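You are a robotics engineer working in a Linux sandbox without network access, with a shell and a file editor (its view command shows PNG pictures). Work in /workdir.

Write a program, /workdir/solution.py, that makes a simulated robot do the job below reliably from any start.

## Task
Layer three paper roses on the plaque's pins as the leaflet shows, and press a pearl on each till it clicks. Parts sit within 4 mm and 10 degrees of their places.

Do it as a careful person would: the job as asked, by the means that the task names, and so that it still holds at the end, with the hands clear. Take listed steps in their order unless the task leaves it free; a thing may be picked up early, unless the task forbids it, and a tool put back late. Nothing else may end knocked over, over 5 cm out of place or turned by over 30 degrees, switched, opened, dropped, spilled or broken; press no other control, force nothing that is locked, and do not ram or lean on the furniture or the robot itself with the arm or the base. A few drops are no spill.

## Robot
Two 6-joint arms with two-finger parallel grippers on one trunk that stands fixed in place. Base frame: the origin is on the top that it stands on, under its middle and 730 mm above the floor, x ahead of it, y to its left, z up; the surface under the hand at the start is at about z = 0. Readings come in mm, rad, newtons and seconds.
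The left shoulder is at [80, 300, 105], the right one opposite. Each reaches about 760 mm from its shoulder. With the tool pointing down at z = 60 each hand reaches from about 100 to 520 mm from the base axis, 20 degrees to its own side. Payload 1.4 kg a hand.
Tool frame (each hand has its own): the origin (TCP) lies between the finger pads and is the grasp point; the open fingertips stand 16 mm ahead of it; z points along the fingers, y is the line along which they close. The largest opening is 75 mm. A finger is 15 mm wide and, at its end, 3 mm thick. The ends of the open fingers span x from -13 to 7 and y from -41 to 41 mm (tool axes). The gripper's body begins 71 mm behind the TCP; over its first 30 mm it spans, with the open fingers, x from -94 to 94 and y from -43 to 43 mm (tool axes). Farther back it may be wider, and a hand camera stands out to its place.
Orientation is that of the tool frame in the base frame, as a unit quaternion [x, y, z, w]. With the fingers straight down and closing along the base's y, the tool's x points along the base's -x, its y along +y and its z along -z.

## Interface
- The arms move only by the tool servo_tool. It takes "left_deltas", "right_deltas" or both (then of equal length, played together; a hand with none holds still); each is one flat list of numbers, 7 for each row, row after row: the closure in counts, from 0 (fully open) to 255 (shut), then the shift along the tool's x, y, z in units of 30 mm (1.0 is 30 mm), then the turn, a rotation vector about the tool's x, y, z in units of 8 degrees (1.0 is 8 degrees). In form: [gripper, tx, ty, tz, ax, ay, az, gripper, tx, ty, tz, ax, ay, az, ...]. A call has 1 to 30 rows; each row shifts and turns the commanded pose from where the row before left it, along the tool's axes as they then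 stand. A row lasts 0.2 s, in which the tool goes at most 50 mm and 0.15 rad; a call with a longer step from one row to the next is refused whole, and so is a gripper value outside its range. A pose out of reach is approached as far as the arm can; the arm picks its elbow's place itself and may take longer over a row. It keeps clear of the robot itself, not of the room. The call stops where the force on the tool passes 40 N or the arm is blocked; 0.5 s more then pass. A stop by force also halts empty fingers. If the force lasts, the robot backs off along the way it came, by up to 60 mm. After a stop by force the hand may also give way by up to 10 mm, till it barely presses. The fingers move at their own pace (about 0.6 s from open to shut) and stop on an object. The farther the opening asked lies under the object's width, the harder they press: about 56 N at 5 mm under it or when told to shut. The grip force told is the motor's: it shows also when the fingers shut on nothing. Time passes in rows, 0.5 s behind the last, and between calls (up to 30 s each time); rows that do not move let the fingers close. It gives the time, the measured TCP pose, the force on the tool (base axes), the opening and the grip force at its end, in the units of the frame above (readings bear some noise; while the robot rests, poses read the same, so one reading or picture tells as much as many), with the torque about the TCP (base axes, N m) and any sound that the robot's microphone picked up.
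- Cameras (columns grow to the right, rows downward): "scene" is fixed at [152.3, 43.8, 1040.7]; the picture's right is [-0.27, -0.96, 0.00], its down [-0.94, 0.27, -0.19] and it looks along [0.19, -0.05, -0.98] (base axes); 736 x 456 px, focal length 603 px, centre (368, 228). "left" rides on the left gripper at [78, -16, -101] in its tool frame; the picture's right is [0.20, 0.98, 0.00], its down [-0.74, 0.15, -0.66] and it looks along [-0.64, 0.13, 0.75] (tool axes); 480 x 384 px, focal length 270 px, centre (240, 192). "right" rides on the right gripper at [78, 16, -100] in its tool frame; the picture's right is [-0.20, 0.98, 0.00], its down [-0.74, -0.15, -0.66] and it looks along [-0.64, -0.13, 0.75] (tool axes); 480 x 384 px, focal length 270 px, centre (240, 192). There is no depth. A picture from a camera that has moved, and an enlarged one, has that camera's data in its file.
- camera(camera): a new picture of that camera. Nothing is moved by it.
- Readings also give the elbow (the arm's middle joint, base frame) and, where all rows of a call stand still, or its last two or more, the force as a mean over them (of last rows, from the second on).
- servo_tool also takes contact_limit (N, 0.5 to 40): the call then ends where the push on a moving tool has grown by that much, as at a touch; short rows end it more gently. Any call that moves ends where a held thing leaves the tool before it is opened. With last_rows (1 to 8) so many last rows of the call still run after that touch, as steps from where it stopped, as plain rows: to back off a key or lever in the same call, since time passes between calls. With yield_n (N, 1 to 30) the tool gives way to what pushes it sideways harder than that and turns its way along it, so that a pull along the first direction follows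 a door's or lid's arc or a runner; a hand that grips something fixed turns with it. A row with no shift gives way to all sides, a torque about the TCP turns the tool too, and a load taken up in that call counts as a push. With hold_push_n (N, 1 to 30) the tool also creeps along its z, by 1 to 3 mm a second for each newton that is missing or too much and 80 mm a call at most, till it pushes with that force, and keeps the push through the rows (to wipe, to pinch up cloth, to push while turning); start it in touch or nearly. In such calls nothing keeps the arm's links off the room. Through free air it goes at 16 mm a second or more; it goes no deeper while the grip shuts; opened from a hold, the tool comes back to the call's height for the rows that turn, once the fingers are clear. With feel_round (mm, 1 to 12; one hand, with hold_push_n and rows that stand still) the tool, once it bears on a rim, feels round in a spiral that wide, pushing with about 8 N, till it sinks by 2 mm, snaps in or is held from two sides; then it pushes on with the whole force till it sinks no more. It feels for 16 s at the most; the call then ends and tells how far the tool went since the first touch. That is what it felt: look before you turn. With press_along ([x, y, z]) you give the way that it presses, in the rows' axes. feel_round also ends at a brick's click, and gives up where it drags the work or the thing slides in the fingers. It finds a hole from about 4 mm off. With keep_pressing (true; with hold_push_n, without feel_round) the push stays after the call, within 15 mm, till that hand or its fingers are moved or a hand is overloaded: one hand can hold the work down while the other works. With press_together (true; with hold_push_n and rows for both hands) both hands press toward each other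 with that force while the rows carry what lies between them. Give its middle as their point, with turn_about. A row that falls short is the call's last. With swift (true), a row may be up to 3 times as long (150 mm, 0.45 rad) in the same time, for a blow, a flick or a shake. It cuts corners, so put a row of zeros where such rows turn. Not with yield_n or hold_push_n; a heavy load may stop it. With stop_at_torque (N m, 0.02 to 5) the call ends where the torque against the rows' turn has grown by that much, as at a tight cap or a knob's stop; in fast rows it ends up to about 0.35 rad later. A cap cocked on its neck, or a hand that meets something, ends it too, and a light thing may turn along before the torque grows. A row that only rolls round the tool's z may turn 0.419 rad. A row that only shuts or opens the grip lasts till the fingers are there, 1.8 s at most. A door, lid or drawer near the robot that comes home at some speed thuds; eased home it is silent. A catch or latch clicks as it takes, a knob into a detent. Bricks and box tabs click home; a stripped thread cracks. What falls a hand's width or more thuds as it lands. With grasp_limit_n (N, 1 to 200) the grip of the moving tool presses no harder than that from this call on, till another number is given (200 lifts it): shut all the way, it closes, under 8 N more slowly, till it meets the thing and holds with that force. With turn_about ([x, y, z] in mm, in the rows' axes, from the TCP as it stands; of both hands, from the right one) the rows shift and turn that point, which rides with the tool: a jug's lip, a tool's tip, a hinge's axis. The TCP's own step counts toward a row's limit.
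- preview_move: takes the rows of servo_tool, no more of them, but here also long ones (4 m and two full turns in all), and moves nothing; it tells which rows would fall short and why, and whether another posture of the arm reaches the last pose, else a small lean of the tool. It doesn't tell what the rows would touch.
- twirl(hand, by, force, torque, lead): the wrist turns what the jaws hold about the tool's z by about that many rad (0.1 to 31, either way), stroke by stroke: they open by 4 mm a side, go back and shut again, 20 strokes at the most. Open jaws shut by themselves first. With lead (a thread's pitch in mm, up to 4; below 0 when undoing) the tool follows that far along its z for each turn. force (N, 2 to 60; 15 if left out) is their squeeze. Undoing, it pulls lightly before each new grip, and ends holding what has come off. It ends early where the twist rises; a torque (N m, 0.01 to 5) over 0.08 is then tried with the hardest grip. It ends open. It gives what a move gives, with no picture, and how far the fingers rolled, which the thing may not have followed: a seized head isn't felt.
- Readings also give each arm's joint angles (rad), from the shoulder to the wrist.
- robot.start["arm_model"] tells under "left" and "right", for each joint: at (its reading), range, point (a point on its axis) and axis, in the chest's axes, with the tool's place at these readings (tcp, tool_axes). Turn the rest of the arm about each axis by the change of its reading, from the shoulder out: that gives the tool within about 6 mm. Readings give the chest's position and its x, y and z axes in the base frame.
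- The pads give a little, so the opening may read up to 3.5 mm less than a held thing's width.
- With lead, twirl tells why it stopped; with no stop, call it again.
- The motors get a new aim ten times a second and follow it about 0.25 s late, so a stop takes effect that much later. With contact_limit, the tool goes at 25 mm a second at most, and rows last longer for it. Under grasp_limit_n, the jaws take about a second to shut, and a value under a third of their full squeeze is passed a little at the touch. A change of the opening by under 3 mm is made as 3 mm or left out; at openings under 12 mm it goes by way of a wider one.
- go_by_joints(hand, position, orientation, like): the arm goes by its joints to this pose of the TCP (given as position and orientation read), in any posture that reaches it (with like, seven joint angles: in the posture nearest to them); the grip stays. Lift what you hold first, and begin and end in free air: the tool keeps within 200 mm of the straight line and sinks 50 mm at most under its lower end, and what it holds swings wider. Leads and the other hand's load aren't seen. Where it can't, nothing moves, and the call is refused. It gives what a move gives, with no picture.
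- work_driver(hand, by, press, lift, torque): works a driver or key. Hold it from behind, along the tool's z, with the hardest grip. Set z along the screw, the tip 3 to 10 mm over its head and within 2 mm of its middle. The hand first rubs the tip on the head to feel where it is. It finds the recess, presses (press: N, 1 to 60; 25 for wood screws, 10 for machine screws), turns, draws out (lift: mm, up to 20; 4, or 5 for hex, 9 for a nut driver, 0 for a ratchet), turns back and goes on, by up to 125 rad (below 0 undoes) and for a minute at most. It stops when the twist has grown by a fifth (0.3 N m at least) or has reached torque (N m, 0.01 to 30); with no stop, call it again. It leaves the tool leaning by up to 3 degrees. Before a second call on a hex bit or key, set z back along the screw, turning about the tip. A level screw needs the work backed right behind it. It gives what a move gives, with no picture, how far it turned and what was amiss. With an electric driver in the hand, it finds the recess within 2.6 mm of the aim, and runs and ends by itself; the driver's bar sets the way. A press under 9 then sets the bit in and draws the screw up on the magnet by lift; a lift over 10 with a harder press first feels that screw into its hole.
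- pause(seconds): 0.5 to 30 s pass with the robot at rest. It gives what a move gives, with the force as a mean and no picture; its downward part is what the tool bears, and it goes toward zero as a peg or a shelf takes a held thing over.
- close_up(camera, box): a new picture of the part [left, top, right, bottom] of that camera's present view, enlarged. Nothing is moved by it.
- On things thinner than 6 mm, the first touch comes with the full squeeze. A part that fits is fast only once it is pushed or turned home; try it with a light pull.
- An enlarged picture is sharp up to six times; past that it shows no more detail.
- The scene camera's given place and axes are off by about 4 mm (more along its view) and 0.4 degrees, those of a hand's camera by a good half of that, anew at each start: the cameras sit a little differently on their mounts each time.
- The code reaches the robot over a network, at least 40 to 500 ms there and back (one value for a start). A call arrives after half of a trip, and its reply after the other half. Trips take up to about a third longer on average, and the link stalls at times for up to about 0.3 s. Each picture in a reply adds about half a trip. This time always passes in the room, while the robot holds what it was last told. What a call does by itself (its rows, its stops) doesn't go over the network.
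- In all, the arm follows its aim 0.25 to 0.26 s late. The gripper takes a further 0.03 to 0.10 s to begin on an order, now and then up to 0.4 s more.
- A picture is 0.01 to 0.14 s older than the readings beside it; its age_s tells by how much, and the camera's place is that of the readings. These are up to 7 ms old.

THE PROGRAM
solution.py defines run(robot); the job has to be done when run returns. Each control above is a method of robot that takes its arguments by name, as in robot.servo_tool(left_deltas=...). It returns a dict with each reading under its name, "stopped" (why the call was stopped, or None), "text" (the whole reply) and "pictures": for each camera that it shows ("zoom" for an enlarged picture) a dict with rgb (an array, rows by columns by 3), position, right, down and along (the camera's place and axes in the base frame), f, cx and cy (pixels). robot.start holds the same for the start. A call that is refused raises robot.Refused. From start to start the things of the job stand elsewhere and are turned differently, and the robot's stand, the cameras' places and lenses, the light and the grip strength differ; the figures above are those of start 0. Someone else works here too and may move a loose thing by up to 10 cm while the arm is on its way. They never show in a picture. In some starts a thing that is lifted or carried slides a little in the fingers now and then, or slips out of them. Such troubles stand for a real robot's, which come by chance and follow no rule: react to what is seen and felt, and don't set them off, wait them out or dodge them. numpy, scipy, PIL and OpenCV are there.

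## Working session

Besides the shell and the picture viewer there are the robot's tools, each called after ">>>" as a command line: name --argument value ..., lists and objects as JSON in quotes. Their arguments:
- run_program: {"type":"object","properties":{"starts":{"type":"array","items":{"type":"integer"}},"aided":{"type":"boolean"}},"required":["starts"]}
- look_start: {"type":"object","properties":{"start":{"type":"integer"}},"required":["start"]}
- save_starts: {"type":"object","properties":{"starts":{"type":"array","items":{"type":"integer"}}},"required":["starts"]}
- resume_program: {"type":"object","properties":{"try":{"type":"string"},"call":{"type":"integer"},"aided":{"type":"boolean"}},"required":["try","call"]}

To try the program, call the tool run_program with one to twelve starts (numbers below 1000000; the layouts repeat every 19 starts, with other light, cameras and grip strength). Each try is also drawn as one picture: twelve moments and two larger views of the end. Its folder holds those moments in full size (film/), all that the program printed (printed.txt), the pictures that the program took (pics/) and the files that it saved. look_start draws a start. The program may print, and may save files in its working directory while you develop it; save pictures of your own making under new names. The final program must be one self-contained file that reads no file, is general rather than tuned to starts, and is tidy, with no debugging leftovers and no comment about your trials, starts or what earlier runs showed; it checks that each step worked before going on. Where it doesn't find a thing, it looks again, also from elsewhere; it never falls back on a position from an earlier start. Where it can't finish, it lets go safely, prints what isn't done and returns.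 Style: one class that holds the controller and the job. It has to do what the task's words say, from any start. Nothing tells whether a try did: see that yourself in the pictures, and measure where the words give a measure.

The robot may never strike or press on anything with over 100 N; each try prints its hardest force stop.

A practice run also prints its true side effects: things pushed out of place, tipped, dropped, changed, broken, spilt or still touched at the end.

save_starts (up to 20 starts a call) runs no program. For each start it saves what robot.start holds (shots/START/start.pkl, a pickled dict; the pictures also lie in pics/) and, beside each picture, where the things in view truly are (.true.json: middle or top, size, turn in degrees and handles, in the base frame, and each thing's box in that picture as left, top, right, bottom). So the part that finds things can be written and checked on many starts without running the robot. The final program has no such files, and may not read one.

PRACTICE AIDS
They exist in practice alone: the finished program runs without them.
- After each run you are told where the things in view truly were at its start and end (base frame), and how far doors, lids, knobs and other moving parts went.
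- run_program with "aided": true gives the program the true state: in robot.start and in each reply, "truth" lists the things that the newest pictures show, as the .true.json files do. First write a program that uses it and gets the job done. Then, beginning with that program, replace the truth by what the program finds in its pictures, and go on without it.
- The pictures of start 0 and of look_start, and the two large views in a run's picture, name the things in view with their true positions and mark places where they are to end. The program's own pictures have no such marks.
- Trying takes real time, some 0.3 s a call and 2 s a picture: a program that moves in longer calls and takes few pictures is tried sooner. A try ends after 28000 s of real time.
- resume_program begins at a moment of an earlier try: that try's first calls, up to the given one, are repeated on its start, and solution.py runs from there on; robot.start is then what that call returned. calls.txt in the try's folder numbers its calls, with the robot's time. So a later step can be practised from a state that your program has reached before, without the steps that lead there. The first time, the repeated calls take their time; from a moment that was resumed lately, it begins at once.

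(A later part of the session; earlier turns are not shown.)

```bash
cd /workdir; ls runs; cat runs/012*/out.txt
```

```text
002_start3
003_start2
004_start0
005_start0
005_start5
006_start0
006_start5
007_start0
007_start5
008_start0
008_start5
009_start14
009_start5
010_start14
011_start14
012_start0
012_start10
012_start11
012_start12
012_start13
012_start17
012_start18
012_start2
012_start6
012_start8
[  2     3] left (360, -20, 115, 0) 293 [ 5.31 -2.12 -0.52]
[  4     6] left (370, -45, 115, 0) 280 [ 5.37 -1.91 -0.59]
[  6    10] left (210, -65, 115, -8) 151 [ 6.12 -1.58 -0.49]
[  8    12] left (140, -35, 100, -10) 229 [ 6.1  -1.69 -0.58]
[ 10    17] left (140, 25, 110, -5) 177 [ 5.94 -1.35 -0.79]
[ 12    20] left (250, 15, 135, 0) 266 [ 5.93 -1.37 -0.83]
[ 15    25] right (360, -20, 115, 0) 296 [ 0.67  3.47 -0.06]
[ 17    28] right (370, -45, 115, 0) 314 [-0.62  2.29  0.38]
[ 19    32] right (210, -65, 115, -8) 220 [-0.19  2.84 -0.14]
[ 21    35] right (140, -35, 100, -10) 175 [-0.12  2.57 -0.61]
[ 23    40] right (140, 25, 110, -5) 125 [-0.14  2.52 -0.72]
[ 25    42] right (250, 15, 135, 0) 139 [ 0.1   2.54 -0.89]
[  2     3] left (360, -20, 115, 0) 271 [-1.24  9.4  -0.44]
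[  4     6] left (370, -45, 115, 0) 324 [-2.61  8.38 -0.18]
[  6    10] left (210, -65, 115, -8) 204 [-3.01  7.58 -0.19]
[  8    13] left (140, -35, 100, -10) 170 [-2.87  7.58 -0.55]
[ 10    18] left (140, 25, 110, -5) 0 [-2.87  7.58 -0.55]
[ 12    20] left (250, 15, 135, 0) 0 [-2.87  7.58 -0.55]
[ 15    26] right (360, -20, 115, 0) 281 [ 1.44 11.05 -0.23]
[ 17    30] right (370, -45, 115, 0) 312 [ 1.22 11.14 -0.21]
[ 19    33] right (210, -65, 115, -8) 166 [ 1.75 11.64 -0.72]
[ 21    36] right (140, -35, 100, -10) 185 [ 1.74 11.52 -0.86]
[ 23    41] right (140, 25, 110, -5) 178 [ 1.85 11.29 -1.04]
[ 25    44] right (250, 15, 135, 0) 267 [ 1.75 11.32 -1.27]
[  2     3] left (360, -20, 115, 0) 277 [10.57 -8.35 -0.47]
[  4     6] left (370, -45, 115, 0) 292 [10.59 -8.8  -0.6 ]
[  6    10] left (210, -65, 115, -8) 165 [10.65 -9.25 -1.1 ]
[  8    13] left (140, -35, 100, -10) 194 [10.59 -8.98 -1.19]
[ 10    18] left (140, 25, 110, -5) 204 [10.47 -8.49 -1.23]
[ 12    21] left (250, 15, 135, 0) 280 [10.56 -8.56 -1.35]
[ 15    27] right (360, -20, 115, 0) 244 [ 7.97  7.32 -0.52]
[ 17    30] right (370, -45, 115, 0) 361 [10.06  9.17 -1.22]
[ 19    34] right (210, -65, 115, -8) 207 [10.45  9.4  -1.36]
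[ 21    37] right (140, -35, 100, -10) 160 [10.42  9.58 -1.73]
[ 23    42] right (140, 25, 110, -5) 0 [10.42  9.58 -1.73]
[ 25    45] right (250, 15, 135, 0) 0 [10.42  9.58 -1.73]
[  2     3] left (360, -20, 115, 0) 250 [ 4.   11.27 -0.31]
[  4     7] left (370, -45, 115, 0) 284 [ 3.76 10.26 -0.9 ]
[  6    10] left (210, -65, 115, -8) 217 [ 4.07 10.01 -1.36]
[  8    13] left (140, -35, 100, -10) 177 [ 4.01  9.76 -1.68]
[ 10    18] left (140, 25, 110, -5) 0 [ 4.01  9.76 -1.68]
[ 12    21] left (250, 15, 135, 0) 111 [ 4.22  9.14 -2.16]
[ 15    27] right (360, -20, 115, 0) 260 [-7.35 -5.02 -0.93]
[ 17    30] right (370, -45, 115, 0) 274 [-8.03 -5.25 -0.62]
[ 19    33] right (210, -65, 115, -8) 0 [-8.03 -5.25 -0.62]
[ 21    36] right (140, -35, 100, -10) 176 [-7.39 -4.86 -1.06]
[ 23    41] right (140, 25, 110, -5) 237 [-6.72 -5.16 -1.26]
[ 25    44] right (250, 15, 135, 0) 308 [-6.58 -5.27 -1.41]
[  2     3] left (360, -20, 115, 0) 272 [ 6.97 -5.67 -0.05]
[  4     6] left (370, -45, 115, 0) 359 [ 6.01 -6.91 -0.08]
[  6    10] left (210, -65, 115, -8) 205 [ 6.46 -7.14 -0.42]
[  8    12] left (140, -35, 100, -10) 155 [ 6.43 -7.62 -0.64]
[ 10    17] left (140, 25, 110, -5) 0 [ 6.43 -7.62 -0.64]
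[ 12    20] left (250, 15, 135, 0) 0 [ 6.43 -7.62 -0.64]
[ 15    26] right (360, -20, 115, 0) 284 [-4.16  0.3  -0.06]
[ 17    29] right (370, -45, 115, 0) 318 [-4.68  1.84 -0.31]
[ 19    32] right (210, -65, 115, -8) 191 [-3.89  2.37 -0.9 ]
[ 21    35] right (140, -35, 100, -10) 236 [-3.86  2.53 -1.23]
[ 23    40] right (140, 25, 110, -5) 239 [-3.86  2.23 -1.43]
[ 25    42] right (250, 15, 135, 0) 300 [-3.82  2.41 -1.77]
[  2     3] left (360, -20, 115, 0) 272 [-8.38 -0.67  0.37]
[  4     6] left (370, -45, 115, 0) 277 [-8.78 -1.87  0.11]
[  6    10] left (210, -65, 115, -8) 195 [-7.66 -2.61 -1.02]
[  8    13] left (140, -35, 100, -10) 182 [-7.65 -2.98 -1.24]
[ 10    18] left (140, 25, 110, -5) 0 [-7.65 -2.98 -1.24]
[ 12    21] left (250, 15, 135, 0) 126 [-7.57 -3.28 -1.59]
[ 15    28] right (360, -20, 115, 0) 307 [ 9.94 -3.08 -0.37]
[ 17    31] right (370, -45, 115, 0) 266 [10.55 -3.24 -0.62]
[ 19    34] right (210, -65, 115, -8) 0 [10.55 -3.24 -0.62]
[ 21    38] right (140, -35, 100, -10) 0 [10.55 -3.24 -0.62]
[ 23    43] right (140, 25, 110, -5) 169 [11.17 -3.24 -0.94]
[ 25    46] right (250, 15, 135, 0) 226 [11.21 -3.06 -1.01]
[  2     3] left (360, -20, 115, 0) 309 [ 2.58 -8.53 -0.26]
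[  4     6] left (370, -45, 115, 0) 290 [ 2.12 -7.79 -0.1 ]
[  6    10] left (210, -65, 115, -8) 201 [ 3.34 -8.1  -0.64]
[  8    13] left (140, -35, 100, -10) 208 [ 3.48 -7.84 -0.82]
[ 10    18] left (140, 25, 110, -5) 110 [ 3.55 -7.4  -0.88]
[ 12    22] left (250, 15, 135, 0) 180 [ 3.55 -7.57 -1.2 ]
[ 15    28] right (360, -20, 115, 0) 312 [ 8.45 -8.1  -0.2 ]
[ 17    32] right (370, -45, 115, 0) 270 [ 8.4  -8.1  -0.28]
[ 19    36] right (210, -65, 115, -8) 180 [ 8.44 -7.93 -0.49]
[ 21    39] right (140, -35, 100, -10) 242 [ 8.46 -7.58 -0.8 ]
[ 23    44] right (140, 25, 110, -5) 138 [ 8.3  -8.17 -1.01]
[ 25    47] right (250, 15, 135, 0) 224 [ 8.43 -7.93 -1.28]
[  2     3] left (360, -20, 115, 0) 326 [ 6.3  -0.05 -0.45]
[  4     7] left (370, -45, 115, 0) 281 [ 4.72  0.29 -0.08]
[  6    10] left (210, -65, 115, -8) 169 [ 4.98  0.07 -0.47]
[  8    14] left (140, -35, 100, -10) 219 [ 5.07 -0.03 -0.76]
[ 10    18] left (140, 25, 110, -5) 162 [ 4.93 -0.27 -1.1 ]
[ 12    22] left (250, 15, 135, 0) 252 [ 4.78 -0.3  -1.24]
[ 15    28] right (360, -20, 115, 0) 313 [ 0.35 -0.64 -0.67]
[ 17    32] right (370, -45, 115, 0) 322 [ 0.65 -0.7  -0.74]
[ 19    36] right (210, -65, 115, -8) 195 [ 0.83 -0.51 -1.06]
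[ 21    39] right (140, -35, 100, -10) 182 [ 0.88 -0.58 -1.22]
[ 23    44] right (140, 25, 110, -5) 95 [ 0.62 -0.9  -1.23]
[ 25    47] right (250, 15, 135, 0) 129 [ 0.9  -0.57 -1.64]
[  2     3] left (360, -20, 115, 0) 151 [ 7.53  9.19 -0.42]
[  4     7] left (370, -45, 115, 0) 242 [ 7.88  8.84 -0.78]
[  6    12] left (210, -65, 115, -8) 197 [ 7.15  7.84 -1.84]
[  8    16] left (140, -35, 100, -10) 307 [ 7.21  7.85 -2.13]
[ 10    21] left (140, 25, 110, -5) 273 [ 6.7   7.85 -2.22]
[ 12    25] left (250, 15, 135, 0) 232 [ 6.63  7.79 -2.41]
[ 15    32] right (360, -20, 115, 0) 137 [ 3.69 -8.67 -0.25]
[ 17    36] right (370, -45, 115, 0) 210 [  2.98 -10.84   0.13]
[ 19    40] right (210, -65, 115, -8) 246 [ 1.1  -9.82  0.42]
[ 21    44] right (140, -35, 100, -10) 274 [ 1.19 -9.54  0.11]
[ 23    50] right (140, 25, 110, -5) 0 [ 1.19 -9.54  0.11]
[ 25    53] right (250, 15, 135, 0) 0 [ 1.19 -9.54  0.11]
[  2     3] left (360, -20, 115, 0) 284 [10.97 10.84 -0.8 ]
[  4     6] left (370, -45, 115, 0) 292 [11.4  10.61 -1.24]
[  6    10] left (210, -65, 115, -8) 166 [11.4  10.81 -1.19]
[  8    14] left (140, -35, 100, -10) 199 [11.34 10.62 -1.35]
[ 10    18] left (140, 25, 110, -5) 242 [11.32 10.84 -1.76]
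[ 12    22] left (250, 15, 135, 0) 329 [11.18 10.8  -1.88]
[ 15    28] right (360, -20, 115, 0) 243 [-9.61 -7.83  0.5 ]
[ 17    32] right (370, -45, 115, 0) 266 [-10.17  -7.58   0.48]
[ 19    35] right (210, -65, 115, -8) 192 [-9.4  -7.37 -0.1 ]
[ 21    38] right (140, -35, 100, -10) 0 [-9.4  -7.37 -0.1 ]
[ 23    43] right (140, 25, 110, -5) 0 [-9.4  -7.37 -0.1 ]
[ 25    46] right (250, 15, 135, 0) 0 [-9.4  -7.37 -0.1 ]
```

```bash
cd /workdir && ls && cat build.sh && wc -l src/* && cat src/a_head.py
```

```text
__pycache__
build.sh
core.py
dev.py
grid.py
kin.py
lib.py
lm.py
mont.py
pics
runs
shots
solution.py
src
start0
t1.py
t10.py
t11.py
t12.py
t13.py
t14.py
t15.py
t16.py
t17.py
t2.py
t3.py
t4.py
t5.py
t6.py
t7.py
t8.py
t9.py
tmp
cd /workdir; cat src/[a-y]_*.py > core.py
  143 src/a_head.py
  198 src/b_arm.py
  273 src/c_see.py
   16 src/d_hole.py
    4 src/y_tmp.py
  634 total
"""Layer three paper roses on the plaque's pins and press a pearl on each.

The hand cameras find their true place from the grid of the mat, which corrects the soft arms.
Lengths are in mm and angles in rad, in a frame that is tied to the mat's grid.
"""
from types import SimpleNamespace as Record

import cv2
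import numpy as np
from scipy import ndimage
from scipy.spatial.transform import Rotation

SIDES = ("left", "right")
UP = np.array([0.0, 0.0, 1.0])

# The mat, the plaque and its pins (in the plaque's frame, from left to right).
MAT_TOP, GRID = 9.0, 20.0
MAT_HALF = np.array([160.0, 380.0])
PLAQUE_TOP, PIN_TOP = 23.0, 53.0
PLAQUE_HALF = np.array([62.5, 115.0])
PINS = np.array([[12.0, 72.0], [24.0, 0.0], [12.0, -72.0]])

# The gripper, in its tool frame: straight pieces of one finger's outline, with sample counts.
TIP = 16.0
FINGER_OUTLINE = (((-7.0, -0.1, 14.3), (-46.7, 2.1, -29.8), 14), ((5.7, 2.5, 16.4), (6.0, 7.0, -8.1), 10),
                  ((6.2, 8.8, -15.2), (6.3, 19.8, -41.6), 12), ((6.7, 2.1, 13.9), (4.1, 2.6, 17.8), 4),
                  ((4.8, 0.3, 16.0), (-2.4, 0.2, 15.8), 5))
FULL_OPENING = 75.0

# How far a joint trails its aim through friction, before anything is learnt.
FRICTION = np.array([0.006, 0.023, 0.019, 0.015, 0.012, 0.015])
FRICTION_BIAS = np.array([0.0, -0.005, 0.002, -0.001, 0.0, 0.0])
# Spread of the arm's errors: joint zeros, sag, play, base place, camera mount, local remainder.
ERROR_SPREAD = np.r_[[0.012, 0.015, 0.025, 0.04, 0.03, 0.05], [1e-6, 0.006, 0.015, 0.02, 0.008, 1e-6], [0.0008] * 6,
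                     [40.0, 40.0, 2.5], [0.7] * 3, [0.003] * 3, [0.7] * 3, [0.003] * 3]
ERROR_MEAN = np.r_[[0, -0.01, 0, 0, 0, 0], [0, 0.012, 0, 0.05, 0.005, 0],
                   [-0.003, -0.0015, -0.0005, -0.001, -0.002, -0.001], [0] * 15]


def frame(rotation=None, position=(0.0, 0.0, 0.0)):
    pose = np.eye(4)
    if rotation is not None:
        pose[:3, :3] = rotation
    pose[:3, 3] = position
    return pose


def turn(vector):
    return cv2.Rodrigues(np.asarray(vector, float))[0]


def turn_vector(rotation):
    return Rotation.from_matrix(rotation).as_rotvec()


def inverse(pose):
    return frame(pose[:3, :3].T, -pose[:3, :3].T @ pose[:3, 3])


def carry(pose, points):
    return np.asarray(points, float) @ pose[:3, :3].T + pose[:3, 3]


def difference(pose, other):
    """The shift and the turn, in outer axes, that lead from other to pose."""
    return np.r_[pose[:3, 3] - other[:3, 3], turn_vector(pose[:3, :3] @ other[:3, :3].T)]


def nudged(pose, step):
    return frame(turn(step[3:6]) @ pose[:3, :3], pose[:3, 3] + step[:3])


def unit(vectors):
    return vectors / np.linalg.norm(vectors, axis=-1, keepdims=True)


def square_up(matrix):
    left, _, right = np.linalg.svd(np.asarray(matrix, float))
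    return left @ right


def attitude(heading, lean):
    """Tool orientation with the camera behind the fingers, which lean from straight down toward the heading."""
    return turn([0, 0, heading]) @ turn([0, -lean, 0]) @ np.diag([-1.0, 1.0, -1.0])


def pose_with(rotation, place, point=(0.0, 0.0, TIP)):
    """Tool pose that brings a point of the tool, by default between the fingertips, to a place."""
    return frame(rotation, place - rotation @ point)


def circle(radius, count=48):
    angle = np.arange(count) * 2 * np.pi / count
    return radius * np.c_[np.cos(angle), np.sin(angle), np.zeros(count)]


def project(view, points, pose=None):
    local = carry(inverse(view.pose if pose is None else pose), points)
    return local[..., :2] / np.maximum(local[..., 2:], 1.0) * view.focal + view.centre


def rays(view, pixels, pose=None):
    flat = (np.asarray(pixels, float) - view.centre) / view.focal
    return np.concatenate([flat, np.ones(flat.shape[:-1] + (1,))], -1) @ (view.pose if pose is None else pose)[:3, :3].T


def on_level(view, pixels, height):
    ray = rays(view, pixels)
    return view.pose[:3, 3] + ray * (height - view.pose[2, 3]) / np.minimum(ray[..., 2:], -1e-3)


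def sample(image, pixels):
    """The image's values at any array of pixel places; zero outside."""
    flat = np.asarray(pixels, np.float32).reshape(-1, 2)
    padded = np.zeros((-(-len(flat) // 1024) * 1024, 2), np.float32)
    padded[:len(flat)] = flat
    values = cv2.remap(image, padded.reshape(-1, 1024, 2), None, cv2.INTER_LINEAR)
    return values.reshape((-1,) + image.shape[2:])[:len(flat)].reshape(np.shape(pixels)[:-1] + image.shape[2:])


def slopes(view, blur):
    """Gradients of brightness and of two hues, along the columns and along the rows."""
    level = np.log(view.rgb.astype(np.float32) + 10)
    level = np.dstack([level.mean(2), level[..., 0] - level[..., 2], level[..., 0] - level[..., 1]])
    return [ndimage.gaussian_filter(level, (blur, blur, 0), order=order) for order in ((0, 1, 0), (1, 0, 0))]


def edge_strength(gradients, pixels, normals):
    across = sample(gradients[0], pixels) * normals[..., :1] + sample(gradients[1], pixels) * normals[..., 1:]
    return np.linalg.norm(across, axis=-1)


def outline(view, points, tangents, pose=None):
    """Pixels of points on a curve, and the curve's normals there."""
    pixels = project(view, points, pose)
    along = unit(project(view, points + 0.01 * unit(tangents), pose) - pixels + 1e-9)
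    return pixels, along[..., ::-1] * [1, -1]


class Unfinished(Exception):
    pass
```

```bash
cd /workdir && cat src/b_arm.py
```

```text
class RoseJob:
    # ---------------------------------------------------------------- the arms

    def new_hand(self, side):
        start = self.robot.start
        model, real = start["arm_model"][side], [0, 1, 3, 4, 5, 6]
        chest = np.array(start["chest position"])
        hand = Record(side=side, zero=np.array(model["at"])[real], limits=np.array(model["range"])[real],
                      points=np.array(model["point"])[real] + chest, axes=unit(np.array(model["axis"])[real]),
                      rest=frame(square_up(np.transpose(model["tool_axes"])), model["tcp"] + chest),
                      errors=ERROR_MEAN.copy(), doubt=np.diag(ERROR_SPREAD ** 2),
                      friction=np.array([-FRICTION, FRICTION]) + FRICTION_BIAS, play=np.zeros(6), stuck=np.zeros(6), grip=0, load=None,
                      mat_colour=np.array([120.0, 100.0, 100.0]))
        hand.joints = self.joints_of(hand, start)
        hand.aim = hand.joints.copy()
        hand.opening = start[side + "_opening"]
        hand.mount = inverse(self.chain(hand, hand.joints)[0]) @ self.view_of(start["pictures"][side]).pose
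        hand.told_mount = hand.mount
        return hand

    @staticmethod
    def chain(hand, joints):
        """Pose of the tool at these joint angles, and its Jacobian."""
        rotation, shift = np.eye(3), np.zeros(3)
        points, axes = np.empty((6, 3)), np.empty((6, 3))
        for index, (axis, point, angle) in enumerate(zip(hand.axes, hand.points, joints - hand.zero)):
            points[index], axes[index] = rotation @ point + shift, rotation @ axis
            rotation = rotation @ turn(axis * angle)
            shift = points[index] - rotation @ point
        pose = frame(rotation, shift) @ hand.rest
        return pose, np.vstack([np.cross(axes, pose[:3, 3] - points).T, axes.T])

    def joints_of(self, hand, reply):
        """Joint angles of a reply, sharpened by its finer reading of the tool's place."""
        joints = np.delete(reply[hand.side + "_joint angles"], 2)
        pose, jacobian = self.chain(hand, joints)
        lever = jacobian[:3]
        miss = reply[hand.side + "_position"] - pose[:3, 3]
        return joints + lever.T @ np.linalg.solve(lever @ lever.T + 1e4 * np.eye(3), miss)

    def bending(self, hand, joints):
        """How the joint errors (zeros, sag under weight, play) add to the joint angles."""
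        pose, jacobian = self.chain(hand, joints)
        weight = -(jacobian[2] + np.cross(jacobian[3:].T, pose[:3, :3] @ [-40, 0, -130])[:, 2]) / 400
        return np.hstack([np.eye(6), np.diag(weight), np.diag(hand.play)])

    def tool(self, hand, joints=None):
        """True pose of the tool, as far as the arm's errors are known."""
        joints = hand.joints if joints is None else joints
        pose = self.chain(hand, joints + self.bending(hand, joints) @ hand.errors[:18])[0]
        return nudged(pose, hand.errors[27:] + np.r_[hand.errors[18:21], 0, 0, 0])

    def camera(self, hand):
        """True pose of the hand's camera, and how it depends on the arm's errors."""
        tool = self.tool(hand)
        pose = tool @ nudged(hand.mount, hand.errors[21:27])
        swing = np.eye(6)
        swing[:3, 3:] = np.cross(pose[:3, 3] - tool[:3, 3], np.eye(3))
        joints = swing @ self.chain(hand, hand.joints)[1] @ self.bending(hand, hand.joints)
        return pose, np.hstack([joints, np.eye(6)[:, :3], np.kron(np.eye(2), tool[:3, :3]), swing])

    def learn(self, hand, pose, certainty):
        """Kalman update of the arm's errors from a camera pose with its information matrix."""
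        before, doubt = hand.errors.copy(), hand.doubt
        for _ in range(3):
            expected, effect = self.camera(hand)
            gain = doubt @ effect.T @ np.linalg.solve(certainty @ effect @ doubt @ effect.T + np.eye(6), certainty)
            hand.errors = before + gain @ (difference(pose, expected) + effect @ (hand.errors - before))
        hand.doubt = doubt - gain @ effect @ doubt

    def reach(self, hand, pose, margin=0.06):
        """Joint readings at which the tool truly has this pose; None if it is out of reach."""
        goal = nudged(pose, -hand.errors[27:] - np.r_[hand.errors[18:21], 0, 0, 0])
        outward = goal[:2, 3] - hand.points[0, :2]
        bearing = np.arctan2(outward[1], outward[0])
        roll = (np.arctan2(-goal[0, 1], goal[1, 1]) - bearing + np.pi) % (2 * np.pi) - np.pi
        joints = np.array([-bearing, 0.3, 1.5, 1.0, np.pi / 2, roll])
        for _ in range(14):
            now, jacobian = self.chain(hand, joints)
            step = np.linalg.lstsq(jacobian, difference(goal, now), rcond=None)[0]
            joints = joints + step / max(1.0, abs(step).max() / 0.5)
            if abs(step).max() < 1e-3:
                joints = joints - self.bending(hand, joints - hand.errors[:6]) @ hand.errors[:18]
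                inside = (joints > hand.limits[:, 0] + margin) & (joints < hand.limits[:, 1] - margin)
                return joints if inside.all() and joints[2] > 0.35 else None
        return None

    def reach_leaning(self, hand, pose):
        """Like reach, but the tool leans outward about its fingertips as far as it must."""
        tips = carry(pose, [0, 0, TIP])
        axis = np.cross(unit(np.r_[tips[:2] - hand.points[0, :2], 0]), UP)
        for lean in np.radians([0, 1, 2, 4, 6, 9, 12, 16, 20, 25, 30, 36]):
            joints = self.reach(hand, pose_with(turn(axis * lean) @ pose[:3, :3], tips), 0.04)
            if joints is not None:
                return joints
        return None

    # ---------------------------------------------------------------- moving

    def note(self, reply):
        """Take over a reply's readings."""
        for hand in self.hands.values():
            joints = self.joints_of(hand, reply)
            moved = np.linalg.norm(joints - hand.joints)
            if moved > 0.003:
                fade = np.r_[np.ones(27), np.full(6, np.exp(-0.05 - moved / 0.4))]
                hand.errors = hand.errors * fade
                hand.doubt = hand.doubt * np.outer(fade, fade) + np.diag(ERROR_SPREAD ** 2 * (1 - fade ** 2))
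            hand.joints, hand.opening = joints, reply[hand.side + "_opening"]
        return reply

    def play_aims(self, hand, aims, **options):
        """Send joint aims to the arm, one row or more for each."""
        rows, pose = [], self.chain(hand, hand.aim)[0]
        for aim in aims:
            whole = difference(self.chain(hand, aim)[0], pose)
            count = int(max(np.linalg.norm(whole[:3]) / 44, np.linalg.norm(whole[3:]) / 0.135)) + 1
            for joints in np.linspace(hand.aim, aim, count + 1)[1:]:
                after = self.chain(hand, joints)[0]
                step = inverse(pose) @ after
                rows.append([hand.grip, *(step[:3, 3] / 30), *(turn_vector(step[:3, :3]) / np.radians(8))])
                pose = after
            hand.aim = np.array(aim)
        for first in range(0, len(rows), 30):
            deltas = np.round(rows[first:first + 30], 7).ravel().tolist()
            reply = self.note(self.robot.servo_tool(**{hand.side + "_deltas": deltas}, **options))
            if reply["stopped"]:
                break
        return reply

    def follow(self, hand, path):
        """Lead the joints along a path, aiming ahead of each by its friction, and leave them slack at its end."""
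        start, aims = hand.joints, []
        place, sense = start.copy(), np.zeros(6)
        middle, half = hand.friction.mean(0), np.diff(hand.friction, axis=0)[0] / 2
        for joints in path:
            moving = abs(joints - place) > 0.0008
            sense = np.where(moving, np.sign(joints - place), sense)
            place = np.where(moving, joints, place)
            aims.append(place + middle + sense * half + hand.stuck * (hand.stuck * sense > 0))
        aims = np.clip(aims + aims[-1:] * 2 + [place + middle], *(hand.limits + [0.002, -0.002]).T)
        reply = self.play_aims(hand, aims)
        went = hand.joints - start
        stayed = (abs(went) < 0.0012) & (abs(place - start) < 0.02)
        hand.stuck = np.where(stayed, np.clip(hand.stuck * (hand.stuck * sense >= 0) + 0.15 * sense * FRICTION,
                                              -0.6 * FRICTION, 0.6 * FRICTION), 0)
        for index in np.flatnonzero(sense * ~stayed):
            lag = np.clip(sense[index] * (aims[-2, index] - hand.joints[index]), 0.4 * FRICTION[index], 1.7 * FRICTION[index])
            side = int(sense[index] > 0)
            hand.friction[side, index] += 0.25 * (sense[index] * lag - hand.friction[side, index])
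        hand.play = np.where(sense * ~stayed != 0, sense, hand.play)
        return reply

    def leg(self, hand, start, end, step=30.0):
        """Joint path that takes the tool straight from start to end, easing in and out."""
        first, last = self.chain(hand, start)[0], self.chain(hand, end)[0]
        length = max(np.linalg.norm(last[:3, 3] - first[:3, 3]) / step, abs(end - start).max() / 0.12)
        share = np.linspace(0, 1, int(1.3 * length) + 3)[1:]
        base = hand.points[0, :2]
        nearest = min(np.linalg.norm(first[:2, 3] - base), np.linalg.norm(last[:2, 3] - base), 280)
        path = []
        for part in share - 0.6 * np.sin(2 * np.pi * share) / (2 * np.pi):
            joints = start + part * (end - start)
            goal = first[:3, 3] + part * (last[:3, 3] - first[:3, 3])
            goal[:2] = base + (goal[:2] - base) * max(1.0, nearest / np.linalg.norm(goal[:2] - base))
            for _ in range(3):
                pose, jacobian = self.chain(hand, joints)
                spread = np.array([[1, 0, 0, 0, 0, 0], [0, 1, 0, -1, 0, 0], [0, 0, 1, -1, 0, 0]], float).T
                if joints[3] > hand.limits[3, 1] - 0.06:
                    spread[3] = 0
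                joints = joints + spread @ np.linalg.solve(jacobian[:3] @ spread, goal - pose[:3, 3])
                joints = np.clip(joints, hand.limits[:, 0] + 0.05, hand.limits[:, 1] - 0.05)
            path.append(joints)
        return path[:-1] + [end]

    def go(self, hand, poses, step=30.0):
        """Take the tool straight through these true poses."""
        path = [hand.joints]
        for pose in poses:
            joints = self.reach_leaning(hand, pose)
            if joints is None:
                raise Unfinished("a pose is out of reach")
            path += self.leg(hand, path[-1], joints, step)
        return self.follow(hand, path[1:])

    def shift(self, hand, point, by):
        """Shift a point that rides with the tool a little, by the shoulder and two wrist joints alone."""
        tool, jacobian = self.tool(hand), self.chain(hand, hand.joints)[1]
        lever = jacobian[:3] + np.cross(jacobian[3:].T, point - tool[:3, 3]).T
        change = np.zeros(6)
        change[[1, 3, 4]] = np.linalg.solve(lever[:, [1, 3, 4]], by)
        change[abs(change) * np.linalg.norm(lever, axis=0) < [1, 0.7, 1, 0.25, 0.25, 1]] = 0
        return self.follow(hand, [hand.joints + change])

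    def set_grip(self, hand, opening, rows=1, **options):
        hand.grip = int(round(np.clip(255 * (1 - opening / FULL_OPENING), 0, 255)))
        return self.play_aims(hand, [hand.aim] * rows, **options)
```

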